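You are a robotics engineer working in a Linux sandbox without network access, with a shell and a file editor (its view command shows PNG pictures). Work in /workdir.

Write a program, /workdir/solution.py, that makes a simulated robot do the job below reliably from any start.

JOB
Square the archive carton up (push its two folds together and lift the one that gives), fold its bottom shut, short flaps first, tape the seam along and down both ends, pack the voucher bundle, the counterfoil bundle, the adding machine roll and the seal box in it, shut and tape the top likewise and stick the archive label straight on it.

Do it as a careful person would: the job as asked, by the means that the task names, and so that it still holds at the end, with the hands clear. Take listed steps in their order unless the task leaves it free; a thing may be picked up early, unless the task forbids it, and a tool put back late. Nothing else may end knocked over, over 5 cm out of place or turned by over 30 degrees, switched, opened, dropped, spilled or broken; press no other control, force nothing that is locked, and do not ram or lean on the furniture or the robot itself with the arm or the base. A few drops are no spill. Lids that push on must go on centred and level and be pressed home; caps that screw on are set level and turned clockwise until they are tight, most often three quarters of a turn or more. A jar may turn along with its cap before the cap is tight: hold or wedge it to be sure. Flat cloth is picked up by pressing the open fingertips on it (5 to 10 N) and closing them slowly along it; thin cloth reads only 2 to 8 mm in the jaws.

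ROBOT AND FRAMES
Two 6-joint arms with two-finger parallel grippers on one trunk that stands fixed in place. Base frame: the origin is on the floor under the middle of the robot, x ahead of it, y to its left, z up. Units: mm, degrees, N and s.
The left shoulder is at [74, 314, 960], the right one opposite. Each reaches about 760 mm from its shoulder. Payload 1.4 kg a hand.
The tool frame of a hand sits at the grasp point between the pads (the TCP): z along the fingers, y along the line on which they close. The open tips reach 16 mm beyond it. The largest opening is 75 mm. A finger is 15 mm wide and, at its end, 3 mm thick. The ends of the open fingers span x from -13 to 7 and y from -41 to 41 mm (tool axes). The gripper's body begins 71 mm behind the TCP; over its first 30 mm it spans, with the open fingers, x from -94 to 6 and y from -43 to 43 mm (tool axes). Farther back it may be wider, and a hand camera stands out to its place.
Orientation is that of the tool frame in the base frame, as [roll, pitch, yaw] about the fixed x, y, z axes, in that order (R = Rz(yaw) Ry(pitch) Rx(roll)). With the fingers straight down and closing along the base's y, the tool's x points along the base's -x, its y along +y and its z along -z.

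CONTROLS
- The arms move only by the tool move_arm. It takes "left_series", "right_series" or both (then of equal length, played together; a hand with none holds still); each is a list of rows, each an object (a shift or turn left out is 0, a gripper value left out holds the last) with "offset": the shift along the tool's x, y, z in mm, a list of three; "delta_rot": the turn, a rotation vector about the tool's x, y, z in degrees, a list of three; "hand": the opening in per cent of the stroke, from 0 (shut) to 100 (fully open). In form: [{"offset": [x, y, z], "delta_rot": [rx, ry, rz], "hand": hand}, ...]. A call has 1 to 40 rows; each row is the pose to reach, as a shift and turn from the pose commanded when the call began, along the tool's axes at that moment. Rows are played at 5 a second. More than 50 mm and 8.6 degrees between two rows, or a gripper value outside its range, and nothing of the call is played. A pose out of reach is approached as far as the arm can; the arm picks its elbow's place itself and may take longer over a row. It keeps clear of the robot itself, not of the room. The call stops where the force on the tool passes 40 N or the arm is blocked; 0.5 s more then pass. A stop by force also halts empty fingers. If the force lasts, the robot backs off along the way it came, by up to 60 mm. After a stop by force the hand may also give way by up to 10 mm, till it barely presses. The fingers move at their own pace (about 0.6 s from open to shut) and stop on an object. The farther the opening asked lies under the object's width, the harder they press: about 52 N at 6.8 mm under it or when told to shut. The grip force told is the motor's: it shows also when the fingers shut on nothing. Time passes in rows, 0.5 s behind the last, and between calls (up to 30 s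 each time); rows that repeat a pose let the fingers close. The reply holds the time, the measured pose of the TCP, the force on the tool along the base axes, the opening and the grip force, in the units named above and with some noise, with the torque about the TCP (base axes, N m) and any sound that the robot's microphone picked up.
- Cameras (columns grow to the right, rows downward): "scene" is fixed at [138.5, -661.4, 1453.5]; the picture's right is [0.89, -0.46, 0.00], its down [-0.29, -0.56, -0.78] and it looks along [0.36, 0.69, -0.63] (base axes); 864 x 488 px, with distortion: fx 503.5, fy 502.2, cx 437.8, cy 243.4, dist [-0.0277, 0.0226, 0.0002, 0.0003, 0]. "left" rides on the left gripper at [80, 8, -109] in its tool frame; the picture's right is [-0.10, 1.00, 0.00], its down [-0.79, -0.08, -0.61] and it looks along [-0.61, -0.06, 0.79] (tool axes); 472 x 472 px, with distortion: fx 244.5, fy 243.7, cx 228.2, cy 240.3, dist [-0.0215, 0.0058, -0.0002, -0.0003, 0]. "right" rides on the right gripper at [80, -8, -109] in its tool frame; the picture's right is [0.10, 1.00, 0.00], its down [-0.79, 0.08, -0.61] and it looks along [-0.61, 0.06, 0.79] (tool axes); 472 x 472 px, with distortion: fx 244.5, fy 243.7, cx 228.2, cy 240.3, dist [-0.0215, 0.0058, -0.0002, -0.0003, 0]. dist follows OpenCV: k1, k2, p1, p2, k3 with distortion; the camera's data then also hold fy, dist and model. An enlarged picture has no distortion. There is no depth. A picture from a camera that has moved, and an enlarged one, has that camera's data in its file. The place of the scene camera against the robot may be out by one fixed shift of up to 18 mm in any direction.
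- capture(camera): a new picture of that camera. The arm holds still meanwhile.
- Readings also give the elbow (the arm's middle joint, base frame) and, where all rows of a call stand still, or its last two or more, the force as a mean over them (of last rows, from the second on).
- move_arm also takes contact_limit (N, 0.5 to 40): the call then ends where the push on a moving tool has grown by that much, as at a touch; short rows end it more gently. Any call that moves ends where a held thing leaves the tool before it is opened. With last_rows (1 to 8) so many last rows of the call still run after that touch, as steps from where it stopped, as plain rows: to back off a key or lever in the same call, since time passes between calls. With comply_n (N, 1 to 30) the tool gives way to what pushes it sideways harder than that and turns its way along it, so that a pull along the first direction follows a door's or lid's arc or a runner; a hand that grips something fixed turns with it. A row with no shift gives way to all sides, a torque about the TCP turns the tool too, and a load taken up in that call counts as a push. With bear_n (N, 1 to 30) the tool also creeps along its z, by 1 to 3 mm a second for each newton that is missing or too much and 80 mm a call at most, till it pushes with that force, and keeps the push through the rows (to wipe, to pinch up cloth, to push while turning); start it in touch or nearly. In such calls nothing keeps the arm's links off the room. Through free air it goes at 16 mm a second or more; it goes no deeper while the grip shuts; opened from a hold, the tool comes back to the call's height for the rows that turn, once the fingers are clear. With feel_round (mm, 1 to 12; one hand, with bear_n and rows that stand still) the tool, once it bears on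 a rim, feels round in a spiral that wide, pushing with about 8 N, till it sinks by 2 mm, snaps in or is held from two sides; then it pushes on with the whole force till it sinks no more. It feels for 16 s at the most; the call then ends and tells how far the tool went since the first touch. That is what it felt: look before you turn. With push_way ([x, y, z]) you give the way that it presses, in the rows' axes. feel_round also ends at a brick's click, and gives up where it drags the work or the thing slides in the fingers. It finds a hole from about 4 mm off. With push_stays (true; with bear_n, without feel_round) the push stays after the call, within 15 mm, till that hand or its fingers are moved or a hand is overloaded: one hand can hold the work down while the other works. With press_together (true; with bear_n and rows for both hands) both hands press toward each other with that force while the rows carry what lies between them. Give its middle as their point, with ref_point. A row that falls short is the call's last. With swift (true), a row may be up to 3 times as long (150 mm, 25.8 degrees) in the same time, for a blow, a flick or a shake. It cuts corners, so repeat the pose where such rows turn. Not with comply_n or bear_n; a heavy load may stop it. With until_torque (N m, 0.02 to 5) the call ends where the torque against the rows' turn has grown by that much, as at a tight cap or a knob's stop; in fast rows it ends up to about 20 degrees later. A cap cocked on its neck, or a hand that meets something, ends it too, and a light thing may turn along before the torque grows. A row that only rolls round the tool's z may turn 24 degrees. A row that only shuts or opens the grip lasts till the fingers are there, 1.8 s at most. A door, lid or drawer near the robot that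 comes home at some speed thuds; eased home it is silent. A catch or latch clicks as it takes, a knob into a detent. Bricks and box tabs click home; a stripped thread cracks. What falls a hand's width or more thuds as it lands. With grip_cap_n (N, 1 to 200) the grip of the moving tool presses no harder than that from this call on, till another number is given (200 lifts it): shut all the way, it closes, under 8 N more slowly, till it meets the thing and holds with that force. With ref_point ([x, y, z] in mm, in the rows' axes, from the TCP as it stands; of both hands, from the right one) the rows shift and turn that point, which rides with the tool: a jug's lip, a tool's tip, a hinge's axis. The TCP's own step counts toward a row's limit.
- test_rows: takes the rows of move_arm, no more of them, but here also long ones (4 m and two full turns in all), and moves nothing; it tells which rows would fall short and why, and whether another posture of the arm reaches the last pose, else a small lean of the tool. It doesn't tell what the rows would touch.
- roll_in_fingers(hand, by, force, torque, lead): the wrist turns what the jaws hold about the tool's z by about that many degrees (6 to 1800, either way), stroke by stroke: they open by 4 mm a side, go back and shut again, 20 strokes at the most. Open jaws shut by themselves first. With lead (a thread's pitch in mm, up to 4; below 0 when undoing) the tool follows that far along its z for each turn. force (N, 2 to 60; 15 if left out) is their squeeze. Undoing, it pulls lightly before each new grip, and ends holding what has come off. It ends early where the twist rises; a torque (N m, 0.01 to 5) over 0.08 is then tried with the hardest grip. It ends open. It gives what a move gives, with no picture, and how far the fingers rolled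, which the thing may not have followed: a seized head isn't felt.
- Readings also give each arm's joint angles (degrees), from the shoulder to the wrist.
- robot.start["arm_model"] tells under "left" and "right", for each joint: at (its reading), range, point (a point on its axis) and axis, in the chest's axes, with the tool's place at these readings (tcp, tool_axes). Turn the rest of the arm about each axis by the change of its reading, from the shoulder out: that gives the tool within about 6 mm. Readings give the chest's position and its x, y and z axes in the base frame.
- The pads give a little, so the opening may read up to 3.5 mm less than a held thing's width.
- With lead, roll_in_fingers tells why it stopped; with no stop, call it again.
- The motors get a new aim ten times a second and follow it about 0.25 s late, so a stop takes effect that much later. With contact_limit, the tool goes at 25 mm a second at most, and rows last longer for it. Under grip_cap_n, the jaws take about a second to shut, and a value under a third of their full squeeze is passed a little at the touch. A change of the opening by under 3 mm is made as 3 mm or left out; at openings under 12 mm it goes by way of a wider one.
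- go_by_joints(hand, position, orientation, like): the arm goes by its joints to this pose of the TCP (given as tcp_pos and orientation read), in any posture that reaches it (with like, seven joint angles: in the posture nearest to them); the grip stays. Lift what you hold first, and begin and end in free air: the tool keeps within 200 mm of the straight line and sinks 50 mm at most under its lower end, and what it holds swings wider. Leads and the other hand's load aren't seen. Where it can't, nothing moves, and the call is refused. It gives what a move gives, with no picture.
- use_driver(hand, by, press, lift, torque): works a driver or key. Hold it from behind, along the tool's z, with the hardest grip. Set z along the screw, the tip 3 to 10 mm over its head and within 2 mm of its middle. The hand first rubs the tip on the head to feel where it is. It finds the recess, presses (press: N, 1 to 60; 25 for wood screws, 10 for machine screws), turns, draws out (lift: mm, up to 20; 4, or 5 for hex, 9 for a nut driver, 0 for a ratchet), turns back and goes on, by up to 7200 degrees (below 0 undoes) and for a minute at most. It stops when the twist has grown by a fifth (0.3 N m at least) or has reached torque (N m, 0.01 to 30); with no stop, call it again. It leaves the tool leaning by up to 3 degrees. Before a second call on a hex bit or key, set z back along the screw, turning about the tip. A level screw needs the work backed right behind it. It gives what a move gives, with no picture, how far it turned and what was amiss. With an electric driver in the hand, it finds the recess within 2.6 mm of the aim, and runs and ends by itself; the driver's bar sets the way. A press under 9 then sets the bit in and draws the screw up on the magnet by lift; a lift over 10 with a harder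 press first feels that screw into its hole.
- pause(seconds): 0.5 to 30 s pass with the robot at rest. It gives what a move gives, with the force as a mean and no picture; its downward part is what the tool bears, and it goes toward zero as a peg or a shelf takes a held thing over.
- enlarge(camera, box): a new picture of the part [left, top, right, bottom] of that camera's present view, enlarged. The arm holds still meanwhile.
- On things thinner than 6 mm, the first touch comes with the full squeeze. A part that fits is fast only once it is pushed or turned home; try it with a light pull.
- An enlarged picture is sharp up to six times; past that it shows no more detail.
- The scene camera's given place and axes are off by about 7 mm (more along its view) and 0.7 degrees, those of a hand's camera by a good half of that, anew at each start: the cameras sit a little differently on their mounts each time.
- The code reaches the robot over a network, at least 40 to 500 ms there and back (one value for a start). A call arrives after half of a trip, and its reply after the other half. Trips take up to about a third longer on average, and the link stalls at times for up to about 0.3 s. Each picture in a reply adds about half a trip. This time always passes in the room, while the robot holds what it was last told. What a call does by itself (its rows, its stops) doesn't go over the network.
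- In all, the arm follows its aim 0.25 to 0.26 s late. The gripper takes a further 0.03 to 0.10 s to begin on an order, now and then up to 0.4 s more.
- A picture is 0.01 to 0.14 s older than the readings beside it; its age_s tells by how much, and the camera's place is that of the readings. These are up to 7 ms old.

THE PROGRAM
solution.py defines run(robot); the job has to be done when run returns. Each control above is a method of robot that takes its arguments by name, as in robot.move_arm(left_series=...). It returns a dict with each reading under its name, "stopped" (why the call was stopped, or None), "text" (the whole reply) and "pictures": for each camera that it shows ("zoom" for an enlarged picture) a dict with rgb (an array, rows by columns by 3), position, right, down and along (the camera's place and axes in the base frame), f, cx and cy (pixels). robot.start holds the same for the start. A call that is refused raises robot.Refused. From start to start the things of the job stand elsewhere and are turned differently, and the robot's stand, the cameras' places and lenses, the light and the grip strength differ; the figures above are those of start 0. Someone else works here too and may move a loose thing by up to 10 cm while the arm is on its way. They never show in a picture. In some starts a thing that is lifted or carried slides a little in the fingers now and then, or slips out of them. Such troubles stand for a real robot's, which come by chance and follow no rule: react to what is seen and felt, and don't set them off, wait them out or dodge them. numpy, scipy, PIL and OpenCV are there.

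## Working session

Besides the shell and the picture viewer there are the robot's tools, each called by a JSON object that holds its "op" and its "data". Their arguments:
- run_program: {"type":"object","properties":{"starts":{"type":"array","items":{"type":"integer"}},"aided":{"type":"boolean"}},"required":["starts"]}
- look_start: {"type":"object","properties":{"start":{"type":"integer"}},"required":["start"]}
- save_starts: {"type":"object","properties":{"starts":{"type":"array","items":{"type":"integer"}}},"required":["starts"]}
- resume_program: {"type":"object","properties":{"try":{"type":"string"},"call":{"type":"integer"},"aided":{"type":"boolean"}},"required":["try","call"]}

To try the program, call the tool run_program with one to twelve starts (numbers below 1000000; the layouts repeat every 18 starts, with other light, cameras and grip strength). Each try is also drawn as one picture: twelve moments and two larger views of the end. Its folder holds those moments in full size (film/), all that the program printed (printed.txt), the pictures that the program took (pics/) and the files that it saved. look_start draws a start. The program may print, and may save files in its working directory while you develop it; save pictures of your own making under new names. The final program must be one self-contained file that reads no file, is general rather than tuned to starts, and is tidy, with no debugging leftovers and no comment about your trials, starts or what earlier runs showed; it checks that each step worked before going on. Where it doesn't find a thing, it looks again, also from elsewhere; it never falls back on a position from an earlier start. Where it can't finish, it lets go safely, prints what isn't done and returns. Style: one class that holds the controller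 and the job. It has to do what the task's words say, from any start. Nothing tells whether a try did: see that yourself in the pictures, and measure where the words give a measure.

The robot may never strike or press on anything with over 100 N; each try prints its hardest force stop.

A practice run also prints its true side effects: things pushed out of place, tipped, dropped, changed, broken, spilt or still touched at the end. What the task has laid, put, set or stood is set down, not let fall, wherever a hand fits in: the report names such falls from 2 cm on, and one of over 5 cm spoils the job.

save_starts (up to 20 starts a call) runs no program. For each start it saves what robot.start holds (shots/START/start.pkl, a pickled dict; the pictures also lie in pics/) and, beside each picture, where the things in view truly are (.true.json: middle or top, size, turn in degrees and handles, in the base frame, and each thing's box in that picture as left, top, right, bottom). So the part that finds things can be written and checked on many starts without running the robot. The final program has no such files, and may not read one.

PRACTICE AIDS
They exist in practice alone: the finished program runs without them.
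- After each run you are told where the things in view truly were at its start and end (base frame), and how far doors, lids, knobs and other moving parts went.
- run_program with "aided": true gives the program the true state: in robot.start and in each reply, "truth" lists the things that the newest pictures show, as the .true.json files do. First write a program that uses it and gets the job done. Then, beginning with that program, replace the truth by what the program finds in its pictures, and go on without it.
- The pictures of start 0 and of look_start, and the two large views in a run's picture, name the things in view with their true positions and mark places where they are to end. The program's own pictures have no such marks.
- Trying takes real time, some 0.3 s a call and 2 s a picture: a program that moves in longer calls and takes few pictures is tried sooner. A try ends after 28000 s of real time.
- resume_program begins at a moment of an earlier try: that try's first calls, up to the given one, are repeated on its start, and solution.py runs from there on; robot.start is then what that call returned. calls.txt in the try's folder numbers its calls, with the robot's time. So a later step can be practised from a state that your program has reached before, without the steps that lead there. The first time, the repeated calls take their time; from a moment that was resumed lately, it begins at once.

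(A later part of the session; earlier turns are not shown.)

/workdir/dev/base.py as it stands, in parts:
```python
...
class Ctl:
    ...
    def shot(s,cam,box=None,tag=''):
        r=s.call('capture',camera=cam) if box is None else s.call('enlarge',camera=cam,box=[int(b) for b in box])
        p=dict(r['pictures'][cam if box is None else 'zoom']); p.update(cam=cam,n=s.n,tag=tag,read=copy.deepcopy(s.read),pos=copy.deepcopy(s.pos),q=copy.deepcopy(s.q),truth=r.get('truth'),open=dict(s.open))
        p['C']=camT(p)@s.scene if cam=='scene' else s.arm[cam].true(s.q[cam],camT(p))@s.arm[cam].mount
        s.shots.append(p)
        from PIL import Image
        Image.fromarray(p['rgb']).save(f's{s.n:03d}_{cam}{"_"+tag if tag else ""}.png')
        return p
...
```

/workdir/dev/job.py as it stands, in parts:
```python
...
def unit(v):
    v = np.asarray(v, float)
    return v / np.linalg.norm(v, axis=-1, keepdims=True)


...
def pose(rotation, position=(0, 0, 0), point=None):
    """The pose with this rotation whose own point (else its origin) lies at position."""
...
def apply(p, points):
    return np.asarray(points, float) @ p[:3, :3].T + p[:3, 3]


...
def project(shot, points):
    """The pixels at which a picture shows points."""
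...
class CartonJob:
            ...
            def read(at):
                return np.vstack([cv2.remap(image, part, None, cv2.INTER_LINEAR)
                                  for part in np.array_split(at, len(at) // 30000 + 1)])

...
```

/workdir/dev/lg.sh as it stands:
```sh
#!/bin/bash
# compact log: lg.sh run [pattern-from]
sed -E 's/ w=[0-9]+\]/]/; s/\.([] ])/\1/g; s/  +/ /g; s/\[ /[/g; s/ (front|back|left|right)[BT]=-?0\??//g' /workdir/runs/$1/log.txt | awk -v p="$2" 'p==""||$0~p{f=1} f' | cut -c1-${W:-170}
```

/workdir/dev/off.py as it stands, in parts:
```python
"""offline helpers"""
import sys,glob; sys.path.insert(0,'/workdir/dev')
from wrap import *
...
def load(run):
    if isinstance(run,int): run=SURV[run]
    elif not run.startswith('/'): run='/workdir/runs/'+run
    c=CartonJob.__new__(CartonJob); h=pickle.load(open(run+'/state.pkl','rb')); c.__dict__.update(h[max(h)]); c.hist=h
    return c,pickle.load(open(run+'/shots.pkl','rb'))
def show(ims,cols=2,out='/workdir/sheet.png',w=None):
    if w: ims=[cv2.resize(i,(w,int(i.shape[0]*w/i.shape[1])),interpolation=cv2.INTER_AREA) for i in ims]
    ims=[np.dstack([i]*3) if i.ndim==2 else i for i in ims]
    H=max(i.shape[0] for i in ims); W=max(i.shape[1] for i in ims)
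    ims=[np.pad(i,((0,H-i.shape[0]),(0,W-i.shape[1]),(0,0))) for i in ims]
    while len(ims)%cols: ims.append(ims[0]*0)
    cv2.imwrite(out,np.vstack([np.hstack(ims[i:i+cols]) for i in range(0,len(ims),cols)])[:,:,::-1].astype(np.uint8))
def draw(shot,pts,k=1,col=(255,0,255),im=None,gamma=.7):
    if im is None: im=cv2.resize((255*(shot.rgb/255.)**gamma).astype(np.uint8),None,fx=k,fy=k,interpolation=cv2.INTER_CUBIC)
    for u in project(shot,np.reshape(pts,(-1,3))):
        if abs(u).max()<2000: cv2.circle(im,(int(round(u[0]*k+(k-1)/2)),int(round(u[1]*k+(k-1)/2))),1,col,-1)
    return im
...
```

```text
truly, at the start (base frame, mm): archive carton middle [393.0, -46.0, 752.0], turned -77.0 degrees; voucher bundle middle [373.0, 224.0, 776.0], turned -99.0 degrees; archive carton inside top [354.0, -55.0, 828.0], turned -77.0 degrees; counterfoil bundle middle [568.0, 192.0, 774.0], turned -99.0 degrees; adding machine roll middle [477.0, 251.0, 781.0], turned -99.0 degrees; seal box middle [463.0, 165.0, 777.0], turned -99.0 degrees; archive label middle [359.0, -476.0, 837.0], turned -92.0 degrees; archive carton front bottom flap middle [311.0, -65.0, 752.0], turned to 0.0 degrees (shut 90.0, open 0.0); archive carton left bottom flap middle [307.0, -29.0, 758.0], turned to 0.0 degrees (shut 90.0, open 0.0); archive carton left wall middle [385.0, -12.0, 758.0], turned to 2.0 degrees (shut 90.0, open 0.0); archive carton back bottom flap middle [343.0, -211.0, 761.0], turned to 0.0 degrees (shut 90.0, open 0.0); archive carton back wall middle [425.0, -193.0, 761.0], turned to 178.0 degrees (shut 90.0, open 0.0); archive carton left top flap middle [463.0, 5.0, 758.0], turned to 0.0 degrees (shut 90.0, open 0.0); archive carton front top flap middle [475.0, -28.0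, 752.0], turned to 0.0 degrees (shut 90.0, open 0.0); archive carton back top flap middle [507.0, -175.0, 761.0], turned to 0.0 degrees (shut 90.0, open 0.0); stationery drawer middle [414.0, -100.0, 637.0], slid to 0.0 (shut 0.0, open 270.0)
truly, at the end (base frame, mm): archive carton middle [367.0, -33.0, 871.0], turned -93.0 degrees; voucher bundle middle [373.0, 224.0, 776.0], turned -99.0 degrees; archive carton inside top [444.0, -37.0, 911.0], turned -93.0 degrees; counterfoil bundle middle [568.0, 192.0, 774.0], turned -99.0 degrees; adding machine roll middle [477.0, 251.0, 781.0], turned -99.0 degrees; seal box middle [463.0, 165.0, 777.0], turned -99.0 degrees; archive label middle [359.0, -476.0, 837.0], turned -92.0 degrees; archive carton right bottom flap middle [441.0, -114.0, 913.0], turned to 90.9 degrees (shut 90.0, open 0.0); archive carton left bottom flap middle [446.0, 34.0, 912.0], turned to 92.1 degrees (shut 90.0, open 0.0); archive carton right wall middle [438.0, -152.0, 871.0], turned to 87.5 degrees (shut 90.0, open 0.0); archive carton left wall middle [450.0, 72.0, 871.0], turned to 87.5 degrees (shut 90.0, open 0.0); archive carton front bottom flap middle [405.0, -35.0, 917.0], turned to 90.3 degrees (shut 90.0, open 0.0); archive carton back bottom flap middle [482.0, -45.0, 917.0], turned to 90.3 degrees (shut 90.0, open 0.0); archive carton right top flap middle [438.0, -152.0, 792.0], turned to -0.0 degrees (shut 90.0, open 0.0); archive carton left top flap middle [450.0, 72.0, 792.0], turned to -0.0 degrees (shut 90.0, open 0.0); archive carton back wall middle [520.0, -47.0, 871.0], turned to 92.5 degrees (shut 90.0, open 0.0)
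truly, parts that move: archive carton front bottom flap turns from 90 (shut) to 0 (open) degrees: 0 at the start, -0.7 to 90.4 on the way, 90.3 at the end; archive carton left bottom flap turns from 90 (shut) to 0 (open) degrees: 0 at the start, 0 to 162.9 on the way, 92.1 at the end; archive carton left wall turns from 90 (shut) to 0 (open) degrees: 2 at the start, 2 to 135 on the way, 87.5 at the end; archive carton back bottom flap turns from 90 (shut) to 0 (open) degrees: 0 at the start, -6.7 to 90.3 on the way, 90.3 at the end; archive carton back wall turns from 90 (shut) to 0 (open) degrees: 178 at the start, 45 to 178 on the way, 92.5 at the end; archive carton left top flap turns from 90 (shut) to 0 (open) degrees: 0 at the start, 0 to 0 on the way, -0 at the end; archive carton front top flap turns from 90 (shut) to 0 (open) degrees: 0 at the start, -0.8 to 1.4 on the way, -0.6 at the end; archive carton back top flap turns from 90 (shut) to 0 (open) degrees: 0 at the start, -1 to 2.9 on the way, -0.6 at the end
FAIL in tape_bottom RuntimeError('the tape does not cover the seam')

start 86: the program ran to its end; ended at 630 s after 360 calls; force stops 0; side effects: none; picture: runs/091_start86/film.png
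truly, at the start (base frame, mm): archive carton middle [392.0, -55.0, 752.0], turned -87.0 degrees; voucher bundle middle [398.0, 183.0, 776.0], turned -90.0 degrees; archive carton inside top [352.0, -56.0, 828.0], turned -87.0 degrees; counterfoil bundle middle [596.0, 184.0, 774.0], turned -90.0 degrees; adding machine roll middle [497.0, 227.0, 781.0], turned -90.0 degrees; seal box middle [498.0, 139.0, 777.0], turned -90.0 degrees; archive label middle [346.0, -442.0, 837.0], turned -90.0 degrees; archive carton front bottom flap middle [308.0, -58.0, 752.0], turned to 0.0 degrees (shut 90.0, open 0.0); archive carton left bottom flap middle [310.0, -23.0, 758.0], turned to 0.0 degrees (shut 90.0, open 0.0); archive carton back bottom flap middle [315.0, -208.0, 761.0], turned to 0.0 degrees (shut 90.0, open 0.0); archive carton left wall middle [390.0, -20.0, 758.0], turned to 2.0 degrees (shut 90.0, open 0.0); archive carton back wall middle [398.0, -204.0, 761.0], turned to 178.0 degrees (shut 90.0, open 0.0); archive carton right bottom flap middle [320.0, -243.0, 754.0], turned to -0.0 degrees (shut 90.0, open 0.0); archive carton right wall middle [400.0, -240.0, 754.0], turned to 2.0 degrees (shut 90.0, open 0.0); archive carton front top flap middle [475.0, -51.0, 752.0], turned to 0.0 degrees (shut 90.0, open 0.0); archive carton left top flap middle [470.0, -16.0, 758.0], turned to 0.0 degrees (shut 90.0, open 0.0)
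truly, at the end (base frame, mm): archive carton middle [367.0, -39.0, 871.0], turned -93.0 degrees; voucher bundle middle [398.0, 183.0, 776.0], turned -90.0 degrees; archive carton inside top [443.0, -43.0, 911.0], turned -93.0 degrees; counterfoil bundle middle [596.0, 184.0, 774.0], turned -90.0 degrees; archive label middle [346.0, -442.0, 837.0], turned -90.0 degrees; archive carton right bottom flap middle [441.0, -120.0, 913.0], turned to 90.4 degrees (shut 90.0, open 0.0); archive carton left bottom flap middle [446.0, 28.0, 913.0], turned to 90.2 degrees (shut 90.0, open 0.0); archive carton right wall middle [437.0, -158.0, 871.0], turned to 87.5 degrees (shut 90.0, open 0.0); archive carton left wall middle [449.0, 66.0, 871.0], turned to 87.5 degrees (shut 90.0, open 0.0); archive carton front bottom flap middle [405.0, -41.0, 917.0], turned to 90.3 degrees (shut 90.0, open 0.0); archive carton back bottom flap middle [481.0, -51.0, 917.0], turned to 90.3 degrees (shut 90.0, open 0.0); archive carton right top flap middle [437.0, -158.0, 792.0], turned to -0.0 degrees (shut 90.0, open 0.0); archive carton left top flap middle [449.0, 66.0, 792.0], turned to -0.0 degrees (shut 90.0, open 0.0); archive carton back wall middle [520.0, -53.0, 871.0], turned to 92.5 degrees (shut 90.0, open 0.0); archive carton front top flap middle [367.0, -39.0, 788.0], turned to 0.0 degrees (shut 90.0, open 0.0); goods board middle [500.0, 183.0, 764.0], turned -90.0 degrees
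truly, parts that move: archive carton front bottom flap turns from 90 (shut) to 0 (open) degrees: 0 at the start, 0 to 90.4 on the way, 90.3 at the end; archive carton left bottom flap turns from 90 (shut) to 0 (open) degrees: 0 at the start, 0 to 160.6 on the way, 90.2 at the end; archive carton back bottom flap turns from 90 (shut) to 0 (open) degrees: 0 at the start, -7.7 to 90.3 on the way, 90.3 at the end; archive carton left wall turns from 90 (shut) to 0 (open) degrees: 2 at the start, 2 to 135 on the way, 87.5 at the end; archive carton back wall turns from 90 (shut) to 0 (open) degrees: 178 at the start, 45 to 178 on the way, 92.5 at the end; archive carton right bottom flap turns from 90 (shut) to 0 (open) degrees: -0 at the start, -0 to 160.8 on the way, 90.4 at the end; archive carton right wall turns from 90 (shut) to 0 (open) degrees: 2 at the start, 2 to 135 on the way, 87.5 at the end; archive carton front top flap turns from 90 (shut) to 0 (open) degrees: 0 at the start, -0.8 to 2.2 on the way, 0 at the end
Trouble: stopped in row 4 (right hand): the arm was blocked; the commanded pose is now the measured one
FAIL in tape_bottom RuntimeError('the tape does not cover the seam')

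start 88: the program ran to its end; ended at 808 s after 431 calls; force stops 0; side effects: none; picture: runs/091_start88/film.png
truly, at the start (base frame, mm): archive carton middle [480.0, -10.0, 752.0], turned -90.0 degrees; voucher bundle middle [394.0, 282.0, 776.0], turned -99.0 degrees; archive carton inside top [440.0, -10.0, 828.0], turned -90.0 degrees; counterfoil bundle middle [590.0, 251.0, 774.0], turned -99.0 degrees; adding machine roll middle [499.0, 310.0, 781.0], turned -99.0 degrees; seal box middle [485.0, 223.0, 777.0], turned -99.0 degrees; archive label middle [413.0, -400.0, 837.0], turned -90.0 degrees; archive carton back bottom flap middle [396.0, -160.0, 761.0], turned to 0.0 degrees (shut 90.0, open 0.0); archive carton front bottom flap middle [396.0, -10.0, 752.0], turned to 0.0 degrees (shut 90.0, open 0.0); archive carton left bottom flap middle [400.0, 25.0, 758.0], turned to 0.0 degrees (shut 90.0, open 0.0); archive carton back wall middle [480.0, -160.0, 761.0], turned to 178.0 degrees (shut 90.0, open 0.0); archive carton left wall middle [480.0, 25.0, 758.0], turned to 2.0 degrees (shut 90.0, open 0.0); archive carton back top flap middle [564.0, -160.0, 761.0], turned to 0.0 degrees (shut 90.0, open 0.0); archive carton front top flap middle [564.0, -10.0, 752.0], turned to 0.0 degrees (shut 90.0, open 0.0); archive carton left top flap middle [560.0, 25.0, 758.0], turned to 0.0 degrees (shut 90.0, open 0.0); stationery drawer middle [464.0, -50.0, 637.0], slid to 0.0 (shut 0.0, open 270.0)
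truly, at the end (base frame, mm): archive carton middle [525.0, -29.0, 797.0], turned -91.0 degrees; archive label middle [446.0, -28.0, 845.0], turned 0.0 degrees; label feeder middle [439.0, -400.0, 799.0], turned -90.0 degrees; tape board middle [495.0, -470.0, 764.0], turned -90.0 degrees; goods board middle [495.0, 266.0, 764.0], turned -99.0 degrees; red tape gun middle [553.0, -472.0, 791.0], turned -91.0 degrees; archive carton right wall middle [447.0, -143.0, 797.0], turned to 87.4 degrees (shut 90.0, open 0.0); archive carton right top flap middle [446.0, -105.0, 839.0], turned to 89.8 degrees (shut 90.0, open 0.0); archive carton left wall middle [449.0, 80.0, 797.0], turned to 87.4 degrees (shut 90.0, open 0.0); archive carton left top flap middle [450.0, 42.0, 839.0], turned to 89.8 degrees (shut 90.0, open 0.0); archive carton back top flap middle [409.0, -34.0, 843.0], turned to 90.1 degrees (shut 90.0, open 0.0); archive carton back wall middle [371.0, -34.0, 797.0], turned to 92.6 degrees (shut 90.0, open 0.0); archive carton front top flap middle [486.0, -29.0, 843.0], turned to 90.1 degrees (shut 90.0, open 0.0); archive carton left bottom flap middle [450.0, 42.0, 755.0], turned to 89.7 degrees (shut 90.0, open 0.0)
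truly, parts that move: archive carton back bottom flap turns from 90 (shut) to 0 (open) degrees: 0 at the start, -6.8 to 90.3 on the way, 90 at the end; archive carton front bottom flap turns from 90 (shut) to 0 (open) degrees: 0 at the start, 0 to 90.4 on the way, 90 at the end; archive carton left bottom flap turns from 90 (shut) to 0 (open) degrees: 0 at the start, 0 to 162.9 on the way, 89.7 at the end; archive carton back wall turns from 90 (shut) to 0 (open) degrees: 178 at the start, 45 to 178 on the way, 92.6 at the end; archive carton left wall turns from 90 (shut) to 0 (open) degrees: 2 at the start, 2 to 135 on the way, 87.4 at the end; archive carton back top flap turns from 90 (shut) to 0 (open) degrees: 0 at the start, 0 to 90.3 on the way, 90.1 at the end; archive carton front top flap turns from 90 (shut) to 0 (open) degrees: 0 at the start, -6.9 to 90.2 on the way, 90.1 at the end; archive carton left top flap turns from 90 (shut) to 0 (open) degrees: 0 at the start, -1.4 to 100.8 on the way, 89.8 at the end

start 89: the program ran to its end; ended at 801 s after 456 calls; force stops 0; side effects: none; picture: runs/091_start89/film.png
truly, at the start (base frame, mm): archive carton middle [447.0, 141.0, 752.0], turned -70.0 degrees; voucher bundle middle [389.0, 392.0, 776.0], turned -87.0 degrees; archive carton inside top [409.0, 128.0, 828.0], turned -70.0 degrees; counterfoil bundle middle [587.0, 401.0, 774.0], turned -87.0 degrees; adding machine roll middle [486.0, 441.0, 781.0], turned -87.0 degrees; seal box middle [490.0, 353.0, 777.0], turned -87.0 degrees; archive label middle [402.0, -287.0, 837.0], turned -89.0 degrees; archive carton back bottom flap middle [418.0, -28.0, 761.0], turned to 0.0 degrees (shut 90.0, open 0.0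); archive carton front bottom flap middle [368.0, 113.0, 752.0], turned to 0.0 degrees (shut 90.0, open 0.0); archive carton left bottom flap middle [360.0, 147.0, 758.0], turned to 0.0 degrees (shut 90.0, open 0.0); archive carton right bottom flap middle [433.0, -60.0, 754.0], turned to -0.0 degrees (shut 90.0, open 0.0); archive carton back wall middle [497.0, 0.0, 761.0], turned to 178.0 degrees (shut 90.0, open 0.0); archive carton left wall middle [435.0, 174.0, 758.0], turned to 2.0 degrees (shut 90.0, open 0.0); archive carton right wall middle [509.0, -34.0, 754.0], turned to 2.0 degrees (shut 90.0, open 0.0); label feeder middle [428.0, -286.0, 799.0], turned -89.0 degrees; archive carton back top flap middle [576.0, 28.0, 761.0], turned to 0.0 degrees (shut 90.0, open 0.0)
truly, at the end (base frame, mm): archive carton middle [532.0, -32.0, 797.0], turned -90.0 degrees; archive label middle [452.0, -30.0, 845.0], turned 1.0 degrees; label feeder middle [428.0, -286.0, 799.0], turned -89.0 degrees; tape board middle [485.0, -355.0, 764.0], turned -89.0 degrees; goods board middle [491.0, 397.0, 764.0], turned -87.0 degrees; red tape gun middle [550.0, -363.0, 791.0], turned -89.0 degrees; archive carton right wall middle [455.0, -147.0, 797.0], turned to 87.5 degrees (shut 90.0, open 0.0); archive carton right top flap middle [454.0, -109.0, 839.0], turned to 89.8 degrees (shut 90.0, open 0.0); archive carton right bottom flap middle [454.0, -109.0, 755.0], turned to 89.7 degrees (shut 90.0, open 0.0); archive carton left wall middle [455.0, 77.0, 797.0], turned to 87.5 degrees (shut 90.0, open 0.0); archive carton back top flap middle [417.0, -38.0, 843.0], turned to 90.1 degrees (shut 90.0, open 0.0); archive carton left top flap middle [457.0, 39.0, 839.0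], turned to 89.8 degrees (shut 90.0, open 0.0); archive carton back wall middle [378.0, -38.0, 797.0], turned to 92.5 degrees (shut 90.0, open 0.0); archive carton front top flap middle [494.0, -32.0, 843.0], turned to 90.1 degrees (shut 90.0, open 0.0); stationery drawer middle [464.0, 100.0, 637.0], slid to 0.0 (shut 0.0, open 270.0)
truly, parts that move: archive carton back bottom flap turns from 90 (shut) to 0 (open) degrees: 0 at the start, -8.1 to 90.3 on the way, 90 at the end; archive carton front bottom flap turns from 90 (shut) to 0 (open) degrees: 0 at the start, 0 to 90.4 on the way, 90 at the end; archive carton left bottom flap turns from 90 (shut) to 0 (open) degrees: 0 at the start, 0 to 163.1 on the way, 89.7 at the end; archive carton right bottom flap turns from 90 (shut) to 0 (open) degrees: -0 at the start, -0 to 160.7 on the way, 89.7 at the end; archive carton back wall turns from 90 (shut) to 0 (open) degrees: 178 at the start, 45 to 178 on the way, 92.5 at the end; archive carton left wall turns from 90 (shut) to 0 (open) degrees: 2 at the start, 2 to 135 on the way, 87.5 at the end; archive carton right wall turns from 90 (shut) to 0 (open) degrees: 2 at the start, 2 to 135 on the way, 87.5 at the end; archive carton back top flap turns from 90 (shut) to 0 (open) degrees: 0 at the start, -0.1 to 90.3 on the way, 90.1 at the end
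Trouble: the fingers missed the adding machine roll
```

```bash
cd /workdir
for s in 85 86; do echo == $s; W=150 bash dev/lg.sh 091_start$s 'MARK tape_bottom' | grep -E 'TAPE|TROUBLE|STOP|FOUND'; done; echo; W=150 bash dev/lg.sh 091_start81 'MARK tape_top' | grep -vE '^\[[0-9]+ t=[0-9]+\] carton' | sed -n '8,62p'
```

```text
== 85
[118 t=260] FOUND carton 0 [439.6 -32.5 871.3] 59.2 err [2.6 3.7] -0.8 age 0
[121 t=268] FOUND gun 0 [508.1 -548.6 791 ] -91.5 err [5.1 3.4] 0.5 age 0
[182 t=381] FOUND carton 0 [439.7 -21.2 871.3] 60.9 err [0.9 1.3] -0.1 age 0
[192 t=404] FOUND carton 0 [444.9 -36.2 871.3] -2.5 err [1 -1.2] 0.5 age 0
[192 t=404] TAPE False
[202 t=425] FOUND carton 0 [442.5 -36.4 871.3] 60.2 err [2.5 1.8] 0.2 age 0
[205 t=434] FOUND gun 0 [508.8 -547.6 791 ] -91.2 err [4.8 3.4] 0.8 age 0
[265 t=546] FOUND carton 0 [439.1 -26.3 871.3] 59.9 err [2.1 -0.1] -0.1 age 0
[275 t=567] FOUND carton 0 [445.2 -37.9 871.3] -1.9 err [1.3 -2.3] 0.1 age 0
[275 t=567] TAPE False
[285 t=589] FOUND carton 0 [443.9 -36.9 871.3] 60.2 err [2.9 0.3] 0.2 age 0
[288 t=597] FOUND gun 0 [509.2 -548 791 ] -90.7 err [5.2 3 ] 0.3 age 0
[348 t=708] FOUND carton 0 [448.3 -24.7 871.3] 62.9 err [1.6 1.2] 0.9 age 0
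[358 t=731] FOUND carton 0 [444.5 -38 871.3] -2.7 err [1.6 -1 ] 0.3 age 0
[358 t=731] TAPE False
== 86
[119 t=234] FOUND carton 0 [441.5 -38.8 871.3] 59.0 err [0.3 3 ] 0.0 age 0
[122 t=240] FOUND gun 0 [493.7 -512.9 791 ] -90.7 err [1.7 1.1] -0.7 age 0
[168 t=312] STOP move_arm stopped in row 4 (right hand): the arm was blocked; the commanded pose is now the measured one
[168 t=312] TROUBLE RuntimeError: stopped in row 4 (right hand): the arm was blocked; the commanded pose is now the measured one [('lay_tape', 1447), 
[185 t=338] FOUND carton 0 [438 -31.5 871.3] 57.8 err [-0.3 1.1] -0.2 age 0
[195 t=356] FOUND carton 0 [442.2 -44.6 871.3] -1.9 err [-2.8 -4 ] 0.1 age 0
[195 t=356] TAPE False
[205 t=373] FOUND carton 0 [440 -38.4 871.3] 59.0 err [-0.1 2.5] 0.0 age 0
[208 t=380] FOUND gun 0 [492.3 -510.1 791 ] -91.8 err [1.3 1.9] 0.2 age 0
[267 t=474] FOUND carton 0 [438.5 -35.7 871.3] 57.5 err [0.2 0.8] -0.5 age 0
[277 t=492] FOUND carton 0 [441.5 -45.1 871.3] -1.9 err [-1.4 -3.4] 0.1 age 0
[277 t=492] TAPE False
[287 t=509] FOUND carton 0 [438.9 -40.3 871.3] 58.5 err [-0.3 0.5] -0.5 age 0
[290 t=516] FOUND gun 0 [489.7 -510.1 791 ] -92.3 err [1.7 0.9] -0.3 age 0
[350 t=611] FOUND carton 0 [437.1 -33.1 871.3] 57.3 err [-1.3 1.2] 0.3 age 0
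[360 t=630] FOUND carton 0 [440.7 -45.8 871.3] -3.0 err [-2.1 -2.8] 0.0 age 0
[360 t=630] TAPE False

[334 t=583] FOUND carton 0 [445.5 -30.2 797.3] 56.8 err [-0.1 -5.5] -0.2 age 0
[337 t=588] score 0.50 0 from guess [6.2 1.1]
[337 t=588] FOUND gun 0 [550.8 -432.1 791 ] -91.8 err [-6.2 -7.1] -0.8 age 0
[339 t=591] grasp:1291 r p[535 -378 844] lag[-2 -2 -4] F[2 0 0] o42
[340 t=592] grasp:1294 r p[532 -379 826] lag[1 -0 1] F[-4 0 1] o42
[341 t=593] grasp:1294 r p[534 -378 795] lag[-0 -1 0] F[-4 1 1] o42
[342 t=594] grasp:1294 r p[534 -378 794] lag[-1 -1 1] F[4 0 -1] o42
[344 t=597] take_gun:1392 r p[523 -380 919] lag[1 0 6] F[-0 0 -5] o22
[347 t=606] lay_tape:1416 l p[384 10 892] lag[2 -1 -2] F[-1 1 1] o60
[348 t=607] lay_tape:1417 l p[382 10 859] lag[4 -2 0] F[-2 1 15] o59
[349 t=608] lay_tape:1420 r p[608 -143 979] lag[1 1 6] F[1 -1 -3] o22
[350 t=610] lay_tape:1421 r p[602 -138 984] lag[1 0 1] F[2 0 -5] o22
[351 t=611] lay_tape:1422 r p[596 -134 986] lag[-1 2 -0] F[-1 0 -4] o22
[352 t=612] lay_tape:1423 r p[594 -132 986] lag[0 -1 -0] F[4 -3 -4] o22
[353 t=613] lay_tape:1425 r p[593 -132 997] lag[0 0 2] F[5 -2 -5] o22
[354 t=614] lay_tape:1425 r p[593 -132 1013] lag[-0 0 -0] F[5 -3 -5] o22
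[355 t=616] lay_tape:1425 r p[585 -121 1036] lag[8 -10 -11] F[4 -1 -3] o22
[356 t=617] lay_tape:1426 r p[588 -128 1035] lag[6 -3 -8] F[-3 -0 -4] o22
[357 t=618] lay_tape:1427 r p[584 -125 1048] lag[-0 -0 5] F[1 -0 -6] o22
[358 t=620] lay_tape:1428 r p[556 -109 1055] lag[1 1 2] F[3 -1 -5] o22
[359 t=621] lay_tape:1429 r p[554 -107 1044] lag[2 -1 6] F[1 0 -2] o22
[360 t=622] lay_tape:1430 r p[555 -107 1043] lag[1 0 7] F[1 -0 1] o22
[361 t=624] lay_tape:1432 r p[526 -87 1043] lag[3 -3 7] F[2 -0 2] o22
[362 t=625] lay_tape:1432 r p[504 -73 1045] lag[-0 0 5] F[1 1 0] o22
[363 t=626] lay_tape:1432 r p[478 -56 1045] lag[1 -1 5] F[4 0 2] o22
[364 t=629] lay_tape:1434 l p[443 51 880] lag[1 1 -1] F[-2 -0 0] o0
[365 t=630] lay_tape:1435 l p[443 51 857] lag[0 0 -2] F[1 0 2] o0
[366 t=631] lay_tape:1436 l p[443 53 854] lag[1 -2 1] F[1 -1 15] o0
[367 t=633] lay_tape:1438 r p[450 -39 1048] lag[-5 4 3] F[1 -0 2] o22
[368 t=635] lay_tape:1438 r p[407 -12 1050] lag[-1 3 3] F[0 1 0] o22
[369 t=637] lay_tape:1438 r p[354 25 1049] lag[0 -0 1] F[1 1 2] o22
[370 t=639] lay_tape:1438 r p[305 56 1038] lag[1 1 0] F[1 -2 1] o22
[371 t=641] lay_tape:1438 r p[263 84 1013] lag[-1 1 -1] F[-0 0 2] o22
[372 t=643] lay_tape:1438 r p[257 87 1012] lag[1 1 0] F[0 -1 3] o22
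[373 t=644] lay_tape:1438 r p[255 90 1012] lag[-1 1 -0] F[1 -1 1] o22
[374 t=645] lay_tape:1439 r p[252 92 1014] lag[1 -1 -2] F[1 -1 -4] o22
[375 t=646] lay_tape:1441 r p[237 102 994] lag[4 -2 4] F[-0 0 -3] o22
[376 t=648] lay_tape:1443 r p[240 100 992] lag[-2 0 -1] F[-1 2 -4] o22
[377 t=649] lay_tape:1445 r p[241 99 990] lag[-3 1 0] F[-4 3 -3] o22
[378 t=650] lay_tape:1445 r p[238 101 975] lag[-4 2 -1] F[-4 2 -2] o22
[379 t=651] lay_tape:1445 r p[228 105 954] lag[-1 3 1] F[-3 2 -1] o22
[380 t=652] lay_tape:1445 r p[228 106 942] lag[-1 2 1] F[-5 3 -4] o22
[381 t=654] lay_tape:1446 r p[262 86 966] lag[-2 0 4] F[-2 3 -5] o22
[382 t=656] lay_tape:1447 r p[280 74 982] lag[-1 0 0] F[-0 1 -5] o22
[383 t=657] lay_tape:1448 r p[256 88 989] lag[2 1 8] F[1 0 -4] o22
[384 t=659] lay_tape:1449 r p[249 94 1064] lag[0 -0 3] F[1 1 -5] o22
[385 t=661] lay_tape:1450 l p[443 90 922] lag[0 1 2] F[0 0 -1] o0
[387 t=669] put_back:1307 r p[549 -390 842] lag[-16 11 -27] F[1 0 1] o22
[388 t=670] put_back:1310 r p[537 -384 809] lag[-3 5 -2] F[4 0 -0] o22
[389 t=671] put_back:1310 r p[535 -381 798] lag[-2 2 -4] F[2 -0 1] o22
[390 t=672] put_back:1312 r p[532 -380 792] lag[2 0 3] F[2 -0 5] o22
[392 t=674] put_back:1316 r p[520 -366 845] lag[13 -13 25] F[-5 0 -1] o42
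[396 t=677] score 0.20 1 from guess [165.7 24.2]
[400 t=683] score 0.20 1 from guess [155.9 3.7]
[404 t=690] score 0.20 1 from guess [126.6 32.5]
```

```bash
cd /workdir; python - <<'E'
import sys; sys.path.insert(0,'/workdir/dev')
from off import *
ims=[]
for run,ns in (('091_start85',(179,192)),('091_start86',(182,195)),('091_start86',(264,277))):
    c,shots=load(run)
    for s in shots:
        if ns[0]<=s.n<=ns[1] and (s.camera!='scene' or s.n==ns[1]):
            im=draw(s,np.zeros((0,3))); cv2.putText(im,f'{run[-2:]} {s.camera} {s.n}',(5,20),0,.6,(255,255,0),1); ims.append(im)
show(ims,5,w=380)
E
```

```text
(no output)
```

View /workdir/sheet.png

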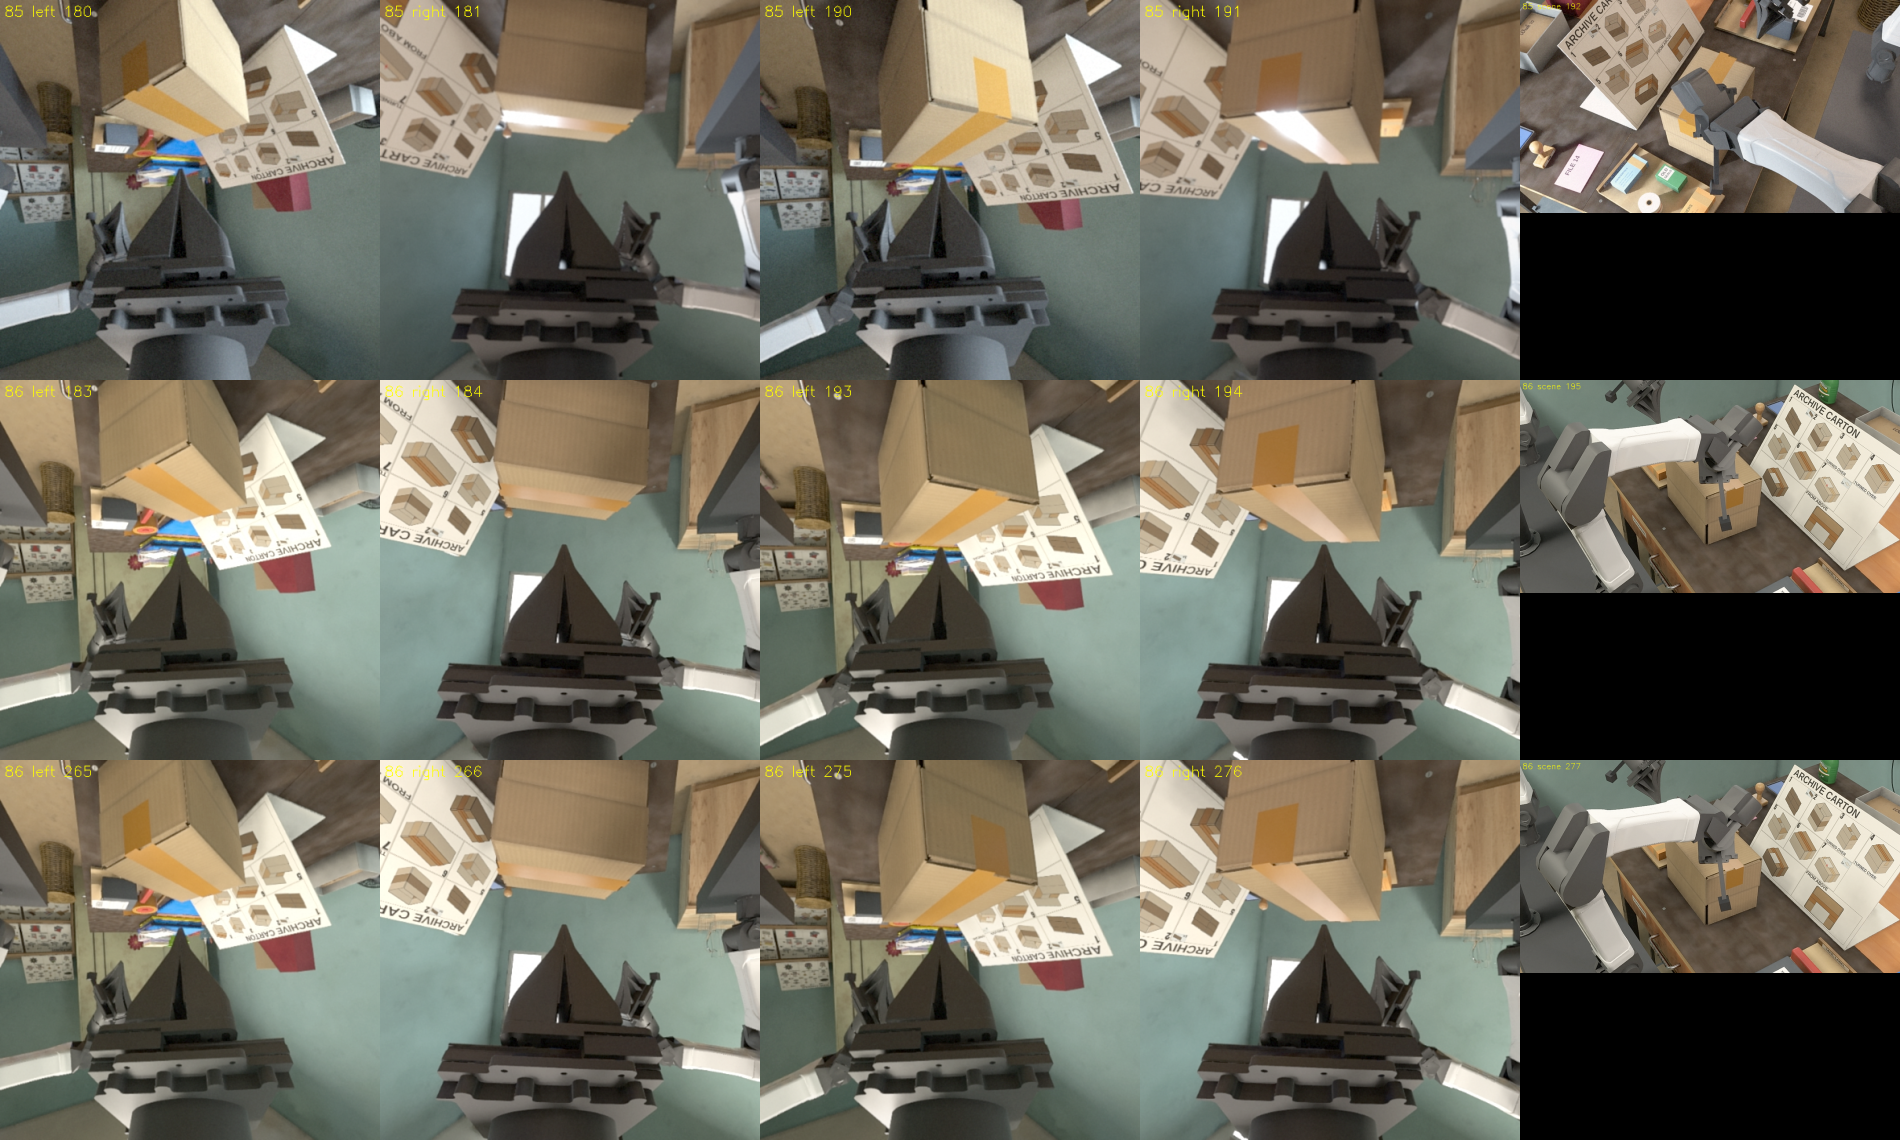

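```bash
cd /workdir; cat > dev/tapechk.py <<'E'
import sys,re; sys.path.insert(0,'/workdir/dev')
from off import *
def cases(pat):
    for run in sorted(glob.glob('/workdir/runs/'+pat)):
        log=open(run+'/log.txt').read(); T=re.findall(r'\[(\d+) [^\n]*TAPE (\w+)',log)
        if not T: continue
        c,shots=load(run); finds=pickle.load(open(run+'/finds.pkl','rb'))
        for n,res in T:
            f=[f for f in finds if f[0]==int(n)][-1]; c.latest=[s for s in shots if s.n in f[1]]; c.places['carton']=f[4][2]
            yield run[-11:],int(n),res,c
if __name__=='__main__':
    keep=[]
    for run,n,res,c in cases('0[89][15]_start*'):
        keep.append((run,n,res,copy.deepcopy(c.latest),c.places['carton'].copy()))
    pickle.dump(keep,open('/tmp/tapes.pkl','wb')); print(len(keep))
E
python dev/tapechk.py; cat > /tmp/t2.py <<'E'
import sys; sys.path.insert(0,'/workdir/dev')
from off import *
for run,n,res,latest,carton in pickle.load(open('/tmp/tapes.pkl','rb')):
    across=np.linspace(-12,12,5)
    def shows(shot, spot, normal):
        rows = [apply(carton, spot + np.outer(across + x, (1, 0, 0))) for x in (0, -50, 50)]
        pixels = project(shot, rows).astype(np.float32)
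        rgb, free = (cv2.remap(image, pixels, None, cv2.INTER_LINEAR) for image in (shot.rgb, shot.free))
        if not free.all() or unit(shot.pose[:3, 3] - rows[0][2]) @ carton[:3, :3] @ normal < .2: return -.01
        seam, *sides = np.log(np.median(rgb + 1., axis=1))
        return abs(seam - np.mean(sides, axis=0)).max()
    spots = [((0, y, LID), (0, 0, 1)) for y in np.linspace(-100, 100, 6)]
    spots += [((0, side * 113, LID - down), (0, side, 0)) for side in (-1, 1) for down in (14, 28)]
    v=np.array([max(shows(s,*p) for s in latest) for p in spots])
    if res=='False' or abs(v).min()<.3: print(run,n,res,(v*100).round().astype(int))
E
python /tmp/t2.py
```

```text
33
085_start58 191 True [121  78  79  85  90  88  25  41  90  88]
085_start66 178 True [86 87 79 83 85 73 27 56 72 74]
091_start75 440 False [92 97 99 76 85 83  6  1 87 94]
091_start85 192 False [78 79 88 90 88 88 11 31 67 65]
091_start85 275 False [84 81 84 87 91 91 10 32 69 66]
091_start85 358 False [85 82 84 87 88 85 11 33 68 66]
091_start86 195 False [12 31 63 73 77 68 73 79  3  2]
091_start86 277 False [13 61 64 72 77 71 72 82 43 33]
091_start86 360 False [12 62 64 71 78 70 71 80 43 33]
```

```bash
cd /workdir; for r in 81:2 80:2 88:2 86:1 86:2; do s=${r%:*}; k=${r#*:}; echo == $r; W=150 bash dev/lg.sh 091_start$s | grep -E 'lay_tape:14(39|4[1-9])|STOP' | sed -E 's/^\[[0-9]+ t=[0-9]+\] //; s/lay_tape:14//; s/ o2[0-9]//' | awk -v k=$k '/^39/{n++} n==k' | tr '\n' '|' | cut -c1-760; echo; done; sed -n 1436,1450p dev/job.py
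```

```text
== 81:2
39 r p[252 92 1014] lag[1 -1 -2] F[1 -1 -4]|41 r p[237 102 994] lag[4 -2 4] F[-0 0 -3]|43 r p[240 100 992] lag[-2 0 -1] F[-1 2 -4]|45 r p[241 99 990] lag[-3 1 0] F[-4 3 -3]|45 r p[238 101 975] lag[-4 2 -1] F[-4 2 -2]|45 r p[228 105 954] lag[-1 3 1] F[-3 2 -1]|45 r p[228 106 942] lag[-1 2 1] F[-5 3 -4]|46 r p[262 86 966] lag[-2 0 4] F[-2 3 -5]|47 r p[280 74 982] lag[-1 0 0] F[-0 1 -5]|48 r p[256 88 989] lag[2 1 8] F[1 0 -4]|49 r p[249 94 1064] lag[0 -0 3] F[1 1 -5]|

== 80:2
39 r p[250 70 1012] lag[0 0 -0] F[-1 -1 -2]|41 r p[240 79 1009] lag[-1 -0 -11] F[0 -1 -0]|41 r p[233 84 1000] lag[1 -2 -3] F[-0 -1 -3]|41 r p[227 85 996] lag[1 0 2] F[-1 -1 -4]|43 r p[233 83 993] lag[4 -3 -1] F[-2 0 -6]|45 r p[236 81 992] lag[1 -2 -3] F[-7 2 -2]|45 r p[235 82 975] lag[-2 0 -2] F[-4 4 -2]|45 r p[225 86 951] lag[1 1 4] F[-6 0 -2]|45 r p[225 87 942] lag[1 -0 0] F[-5 2 -4]|46 r p[257 68 970] lag[1 -3 1] F[-3 5 -6]|47 r p[274 56 983] lag[3 -3 -1] F[-1 2 -5]|48 r p[254 66 990] lag[1 1 8] F[0 -1 -6]|49 r p[248 71 1066] lag[-1 1 2] F[0 -0 -5]|

== 88:2
39 r p[256 101 1013] lag[2 -0 -1] F[0 0 -4]|41 r p[243 110 1003] lag[3 -2 -5] F[-0 -0 -4]|41 r p[238 113 994] lag[3 -1 4] F[0 -1 -4]|43 r p[243 111 992] lag[2 -2 -0] F[-1 2 -5]|45 r p[244 112 990] lag[1 -2 -0] F[-5 3 -4]|45 r p[241 113 976] lag[-1 -0 -3] F[-4 4 -4]|45 r p[233 116 954] lag[1 1 0] F[-5 3 -1]|45 r p[233 118 940] lag[1 -1 2] F[-5 2 -3]|46 r p[264 97 970] lag[1 -2 1] F[-2 4 -6]|47 r p[282 84 983] lag[2 -2 -1] F[-0 2 -4]|48 r p[262 96 989] lag[1 1 9] F[1 -0 -5]|49 r p[254 101 1067] lag[1 1 1] F[-0 1 -5]|

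== 86:1
39 r p[245 73 1086] lag[0 1 1] F[-1 0 -2]|41 r p[229 84 1078] lag[3 -2 -6] F[-0 2 -2]|41 r p[225 86 1073] lag[3 -1 -1] F[-0 -1 -4]|43 r p[228 85 1074] lag[3 -2 -8] F[-3 2 -2]|45 r p[233 83 1078] lag[-1 0 -14] F[-3 2 -2]|45 r p[249 70 1065] lag[-23 15 -17] F[-0 2 2]|45 r p[247 71 1051] lag[-27 19 -22] F[0 0 5]|45 r p[247 71 1043] lag[-27 18 -26] F[-1 -1 9]|46 r p[281 51 1079] lag[-28 18 -34] F[0 -1 10]|STOP move_arm stopped in row 4 (right hand): the arm was blocked; the commanded pose is now the measured one|47 r p[291 47 1108] lag[0 0 0] F[1 -0 1]|

== 86:2
39 r p[243 75 1086] lag[1 -0 0] F[0 -1 -4]|41 r p[228 84 1072] lag[3 -2 -0] F[0 1 -4]|43 r p[230 83 1070] lag[1 -0 -4] F[-1 2 -6]|45 r p[232 82 1067] lag[-2 1 -3] F[-5 1 -3]|45 r p[228 85 1049] lag[-2 0 -2] F[-4 4 -4]|45 r p[221 88 1028] lag[-2 2 1] F[-4 4 -3]|45 r p[221 89 1017] lag[-2 1 0] F[-4 3 -3]|46 r p[250 70 1040] lag[3 0 4] F[-4 2 -4]|47 r p[270 59 1052] lag[2 -1 3] F[-1 1 -5]|48 r p[248 71 1064] lag[2 1 7] F[1 0 -4]|49 r p[242 76 1140] lag[-1 0 2] F[-0 -1 -5]|

        self.press({'left': (0, 0, -15)})
        for y, lean in ((18, 3), (48, 8), (76, 18), (88, 32), (95, 47), (101, 47), (105.5, 47)):
            roll(y, 12.5, lean, (0, -5.5), top)
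        roll(107.5, 12.5, 47, (0, -1), firm=False)
        for out in (0, 6, 12, 18):
            if roll(end + out, -2, 47, (0, -.5), firm=False)[1] < 0:
                break
        roll(end + 2, -8, 47, (-2, 0), firm=False)
        for z, lean in ((-10, 47), (-22, 49), (-34, 52), (-46, 52)):
            roll(end + 2, z, lean, (-6, 0), wall)
        roll(end + 2, -46, 38, (-3, 0), wall)
        roll(end + 4, -46, 30, (-1, 0), wall)
        roll(end + 30, -30, 30, firm=False)
        roll(end + 40, 40, 30)
        self.move([aside(16), shifted(aside(70), y=40)], push=FREE)
```

```bash
cd /workdir; grep -h -i -o -E "heard[^]']*" runs/0[89]*_start*/log.txt | sort | uniq -c | sort -rn | head; for r in runs/091_start* runs/085_start*; do echo -n "${r:5} "; grep -A1 -E "snap" $r/log.txt | grep -o -E 'lay_tape:[0-9]+|let_go|put_back' | tr '\n' ' '; echo -n " passes "; grep -c -E 'lay_tape:1(416|39[0-9]) l' $r/log.txt; done; grep -i snap runs/091_start80/log.txt | head -3; grep -n -i -E 'snap|heard' runs/091_start80/calls.txt | head -3
```

```text
    872 heard: rip
     63 heard: snap
     38 heard: rip, rip
     11 heard: snap, rip
      8 heard: rip, snap, rip
      3 heard: rip, snap
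091_start75 lay_tape:1446 lay_tape:1430 lay_tape:1445 lay_tape:1446 lay_tape:1445 lay_tape:1446  passes 3
091_start77 lay_tape:1446 lay_tape:1445 lay_tape:1446  passes 2
091_start80 lay_tape:1446 lay_tape:1445 lay_tape:1446  passes 2
091_start81 lay_tape:1446  passes 2
091_start82 lay_tape:1446 lay_tape:1445 lay_tape:1446  passes 2
091_start83 lay_tape:1446 lay_tape:1445 lay_tape:1446  passes 2
091_start85 lay_tape:1446 lay_tape:1446 lay_tape:1446  passes 3
091_start86 put_back lay_tape:1446 lay_tape:1446  passes 3
091_start88 lay_tape:1446 lay_tape:1445 lay_tape:1446  passes 2
091_start89 lay_tape:1446 lay_tape:1445 lay_tape:1446  passes 2
085_start54 lay_tape:1428  passes 3
085_start55 lay_tape:1428 lay_tape:1427 lay_tape:1428  passes 6
085_start56 lay_tape:1428 lay_tape:1427 lay_tape:1428  passes 6
085_start58 lay_tape:1428 lay_tape:1427 lay_tape:1428  passes 6
085_start60 lay_tape:1428  passes 6
085_start61 lay_tape:1428 lay_tape:1427 lay_tape:1428  passes 6
085_start66 lay_tape:1428  passes 6
085_start69  passes 0
[166 t=300 w=690] move_arm  ['heard: snap']
[381 t=677 w=1196] move_arm  ['heard: snap, rip']
[382 t=679 w=1199] move_arm  ['heard: snap']
```

```bash
cd /workdir; W=130 bash dev/lg.sh 091_start75 'MARK tape_top' | grep -E 'lay_tape:14(2[0-9])|FOUND|STOP|TAPE' | head -32
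```

```text
[366 t=679] FOUND carton 0 [445.2 -31.5 797.3] 57.1 err [3.6 -3.7] 0.1 age 0
[369 t=686] FOUND gun 0 [506.3 -390 791 ] -89.6 err [2.3 -2 ] 0.4 age 0
[381 t=707] lay_tape:1420 r p[609 -145 983] lag[1 2 2] F[-0 -0 -2] o22
[382 t=708] lay_tape:1421 r p[605 -139 973] lag[-2 1 12] F[0 0 -3] o22
[383 t=710] lay_tape:1422 r p[595 -134 982] lag[-1 1 3] F[2 -2 -4] o22
[384 t=711] lay_tape:1423 r p[593 -132 983] lag[2 -1 3] F[5 -4 -4] o22
[385 t=712] lay_tape:1425 r p[592 -131 1000] lag[-0 0 -1] F[6 -4 -5] o22
[386 t=713] lay_tape:1425 r p[592 -131 1011] lag[-0 0 1] F[5 -2 -6] o22
[387 t=715] lay_tape:1425 r p[592 -131 1023] lag[-1 -0 2] F[5 -3 -5] o22
[388 t=716] lay_tape:1426 r p[594 -132 1029] lag[-2 1 -1] F[1 -0 -4] o22
[389 t=717] lay_tape:1427 r p[582 -124 1045] lag[1 -1 8] F[4 0 -4] o22
[390 t=719] lay_tape:1428 r p[555 -107 1055] lag[0 -0 1] F[2 0 -4] o22
[391 t=720] lay_tape:1429 r p[553 -108 1048] lag[1 1 2] F[0 -0 -3] o22
[430 t=782] FOUND carton 0 [439.2 -24.9 797.3] 57.1 err [0.6 -2.1] 0.1 age 0
[440 t=801] FOUND carton 0 [443.4 -28.1 797.3] -1.9 err [-2.6 0.2] 0.1 age 0
[440 t=801] TAPE False
[450 t=820] FOUND carton 0 [447.4 -32.1 797.3] 57.8 err [2.7 -3.7] -0.2 age 0
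[453 t=827] FOUND gun 0 [503.5 -395.6 791 ] -88.8 err [1.5 -2.6] 0.2 age 0
[465 t=849] lay_tape:1420 r p[612 -142 978] lag[1 1 8] F[2 0 -5] o22
[466 t=850] lay_tape:1421 r p[607 -138 984] lag[-1 1 1] F[1 0 -4] o22
[467 t=851] lay_tape:1422 r p[598 -133 985] lag[0 1 0] F[3 -1 -4] o22
[468 t=852] lay_tape:1423 r p[596 -131 986] lag[2 -0 0] F[6 -4 -3] o22
[469 t=854] lay_tape:1425 r p[596 -130 996] lag[-0 -1 3] F[5 -3 -5] o22
[470 t=855] lay_tape:1425 r p[596 -130 1012] lag[-0 -1 0] F[5 -3 -6] o22
[471 t=856] lay_tape:1425 r p[595 -129 1030] lag[1 -2 -5] F[4 -3 -2] o22
[472 t=858] lay_tape:1426 r p[596 -131 1032] lag[0 1 -5] F[-1 0 -3] o22
[473 t=859] lay_tape:1427 r p[587 -125 1046] lag[-0 0 7] F[-2 -1 -5] o22
[474 t=861] lay_tape:1428 r p[559 -107 1055] lag[0 -1 2] F[1 0 -4] o22
[475 t=862] lay_tape:1429 r p[557 -107 1047] lag[2 -0 3] F[0 -1 -3] o22
[513 t=922] FOUND carton 0 [444.6 -29.5 797.3] 58.2 err [0.9 -3.1] 0.2 age 0
[523 t=941] FOUND carton 0 [442.2 -28.1 797.3] -2.2 err [-2.9 -1.1] 0.8 age 0
[523 t=941] TAPE True
```

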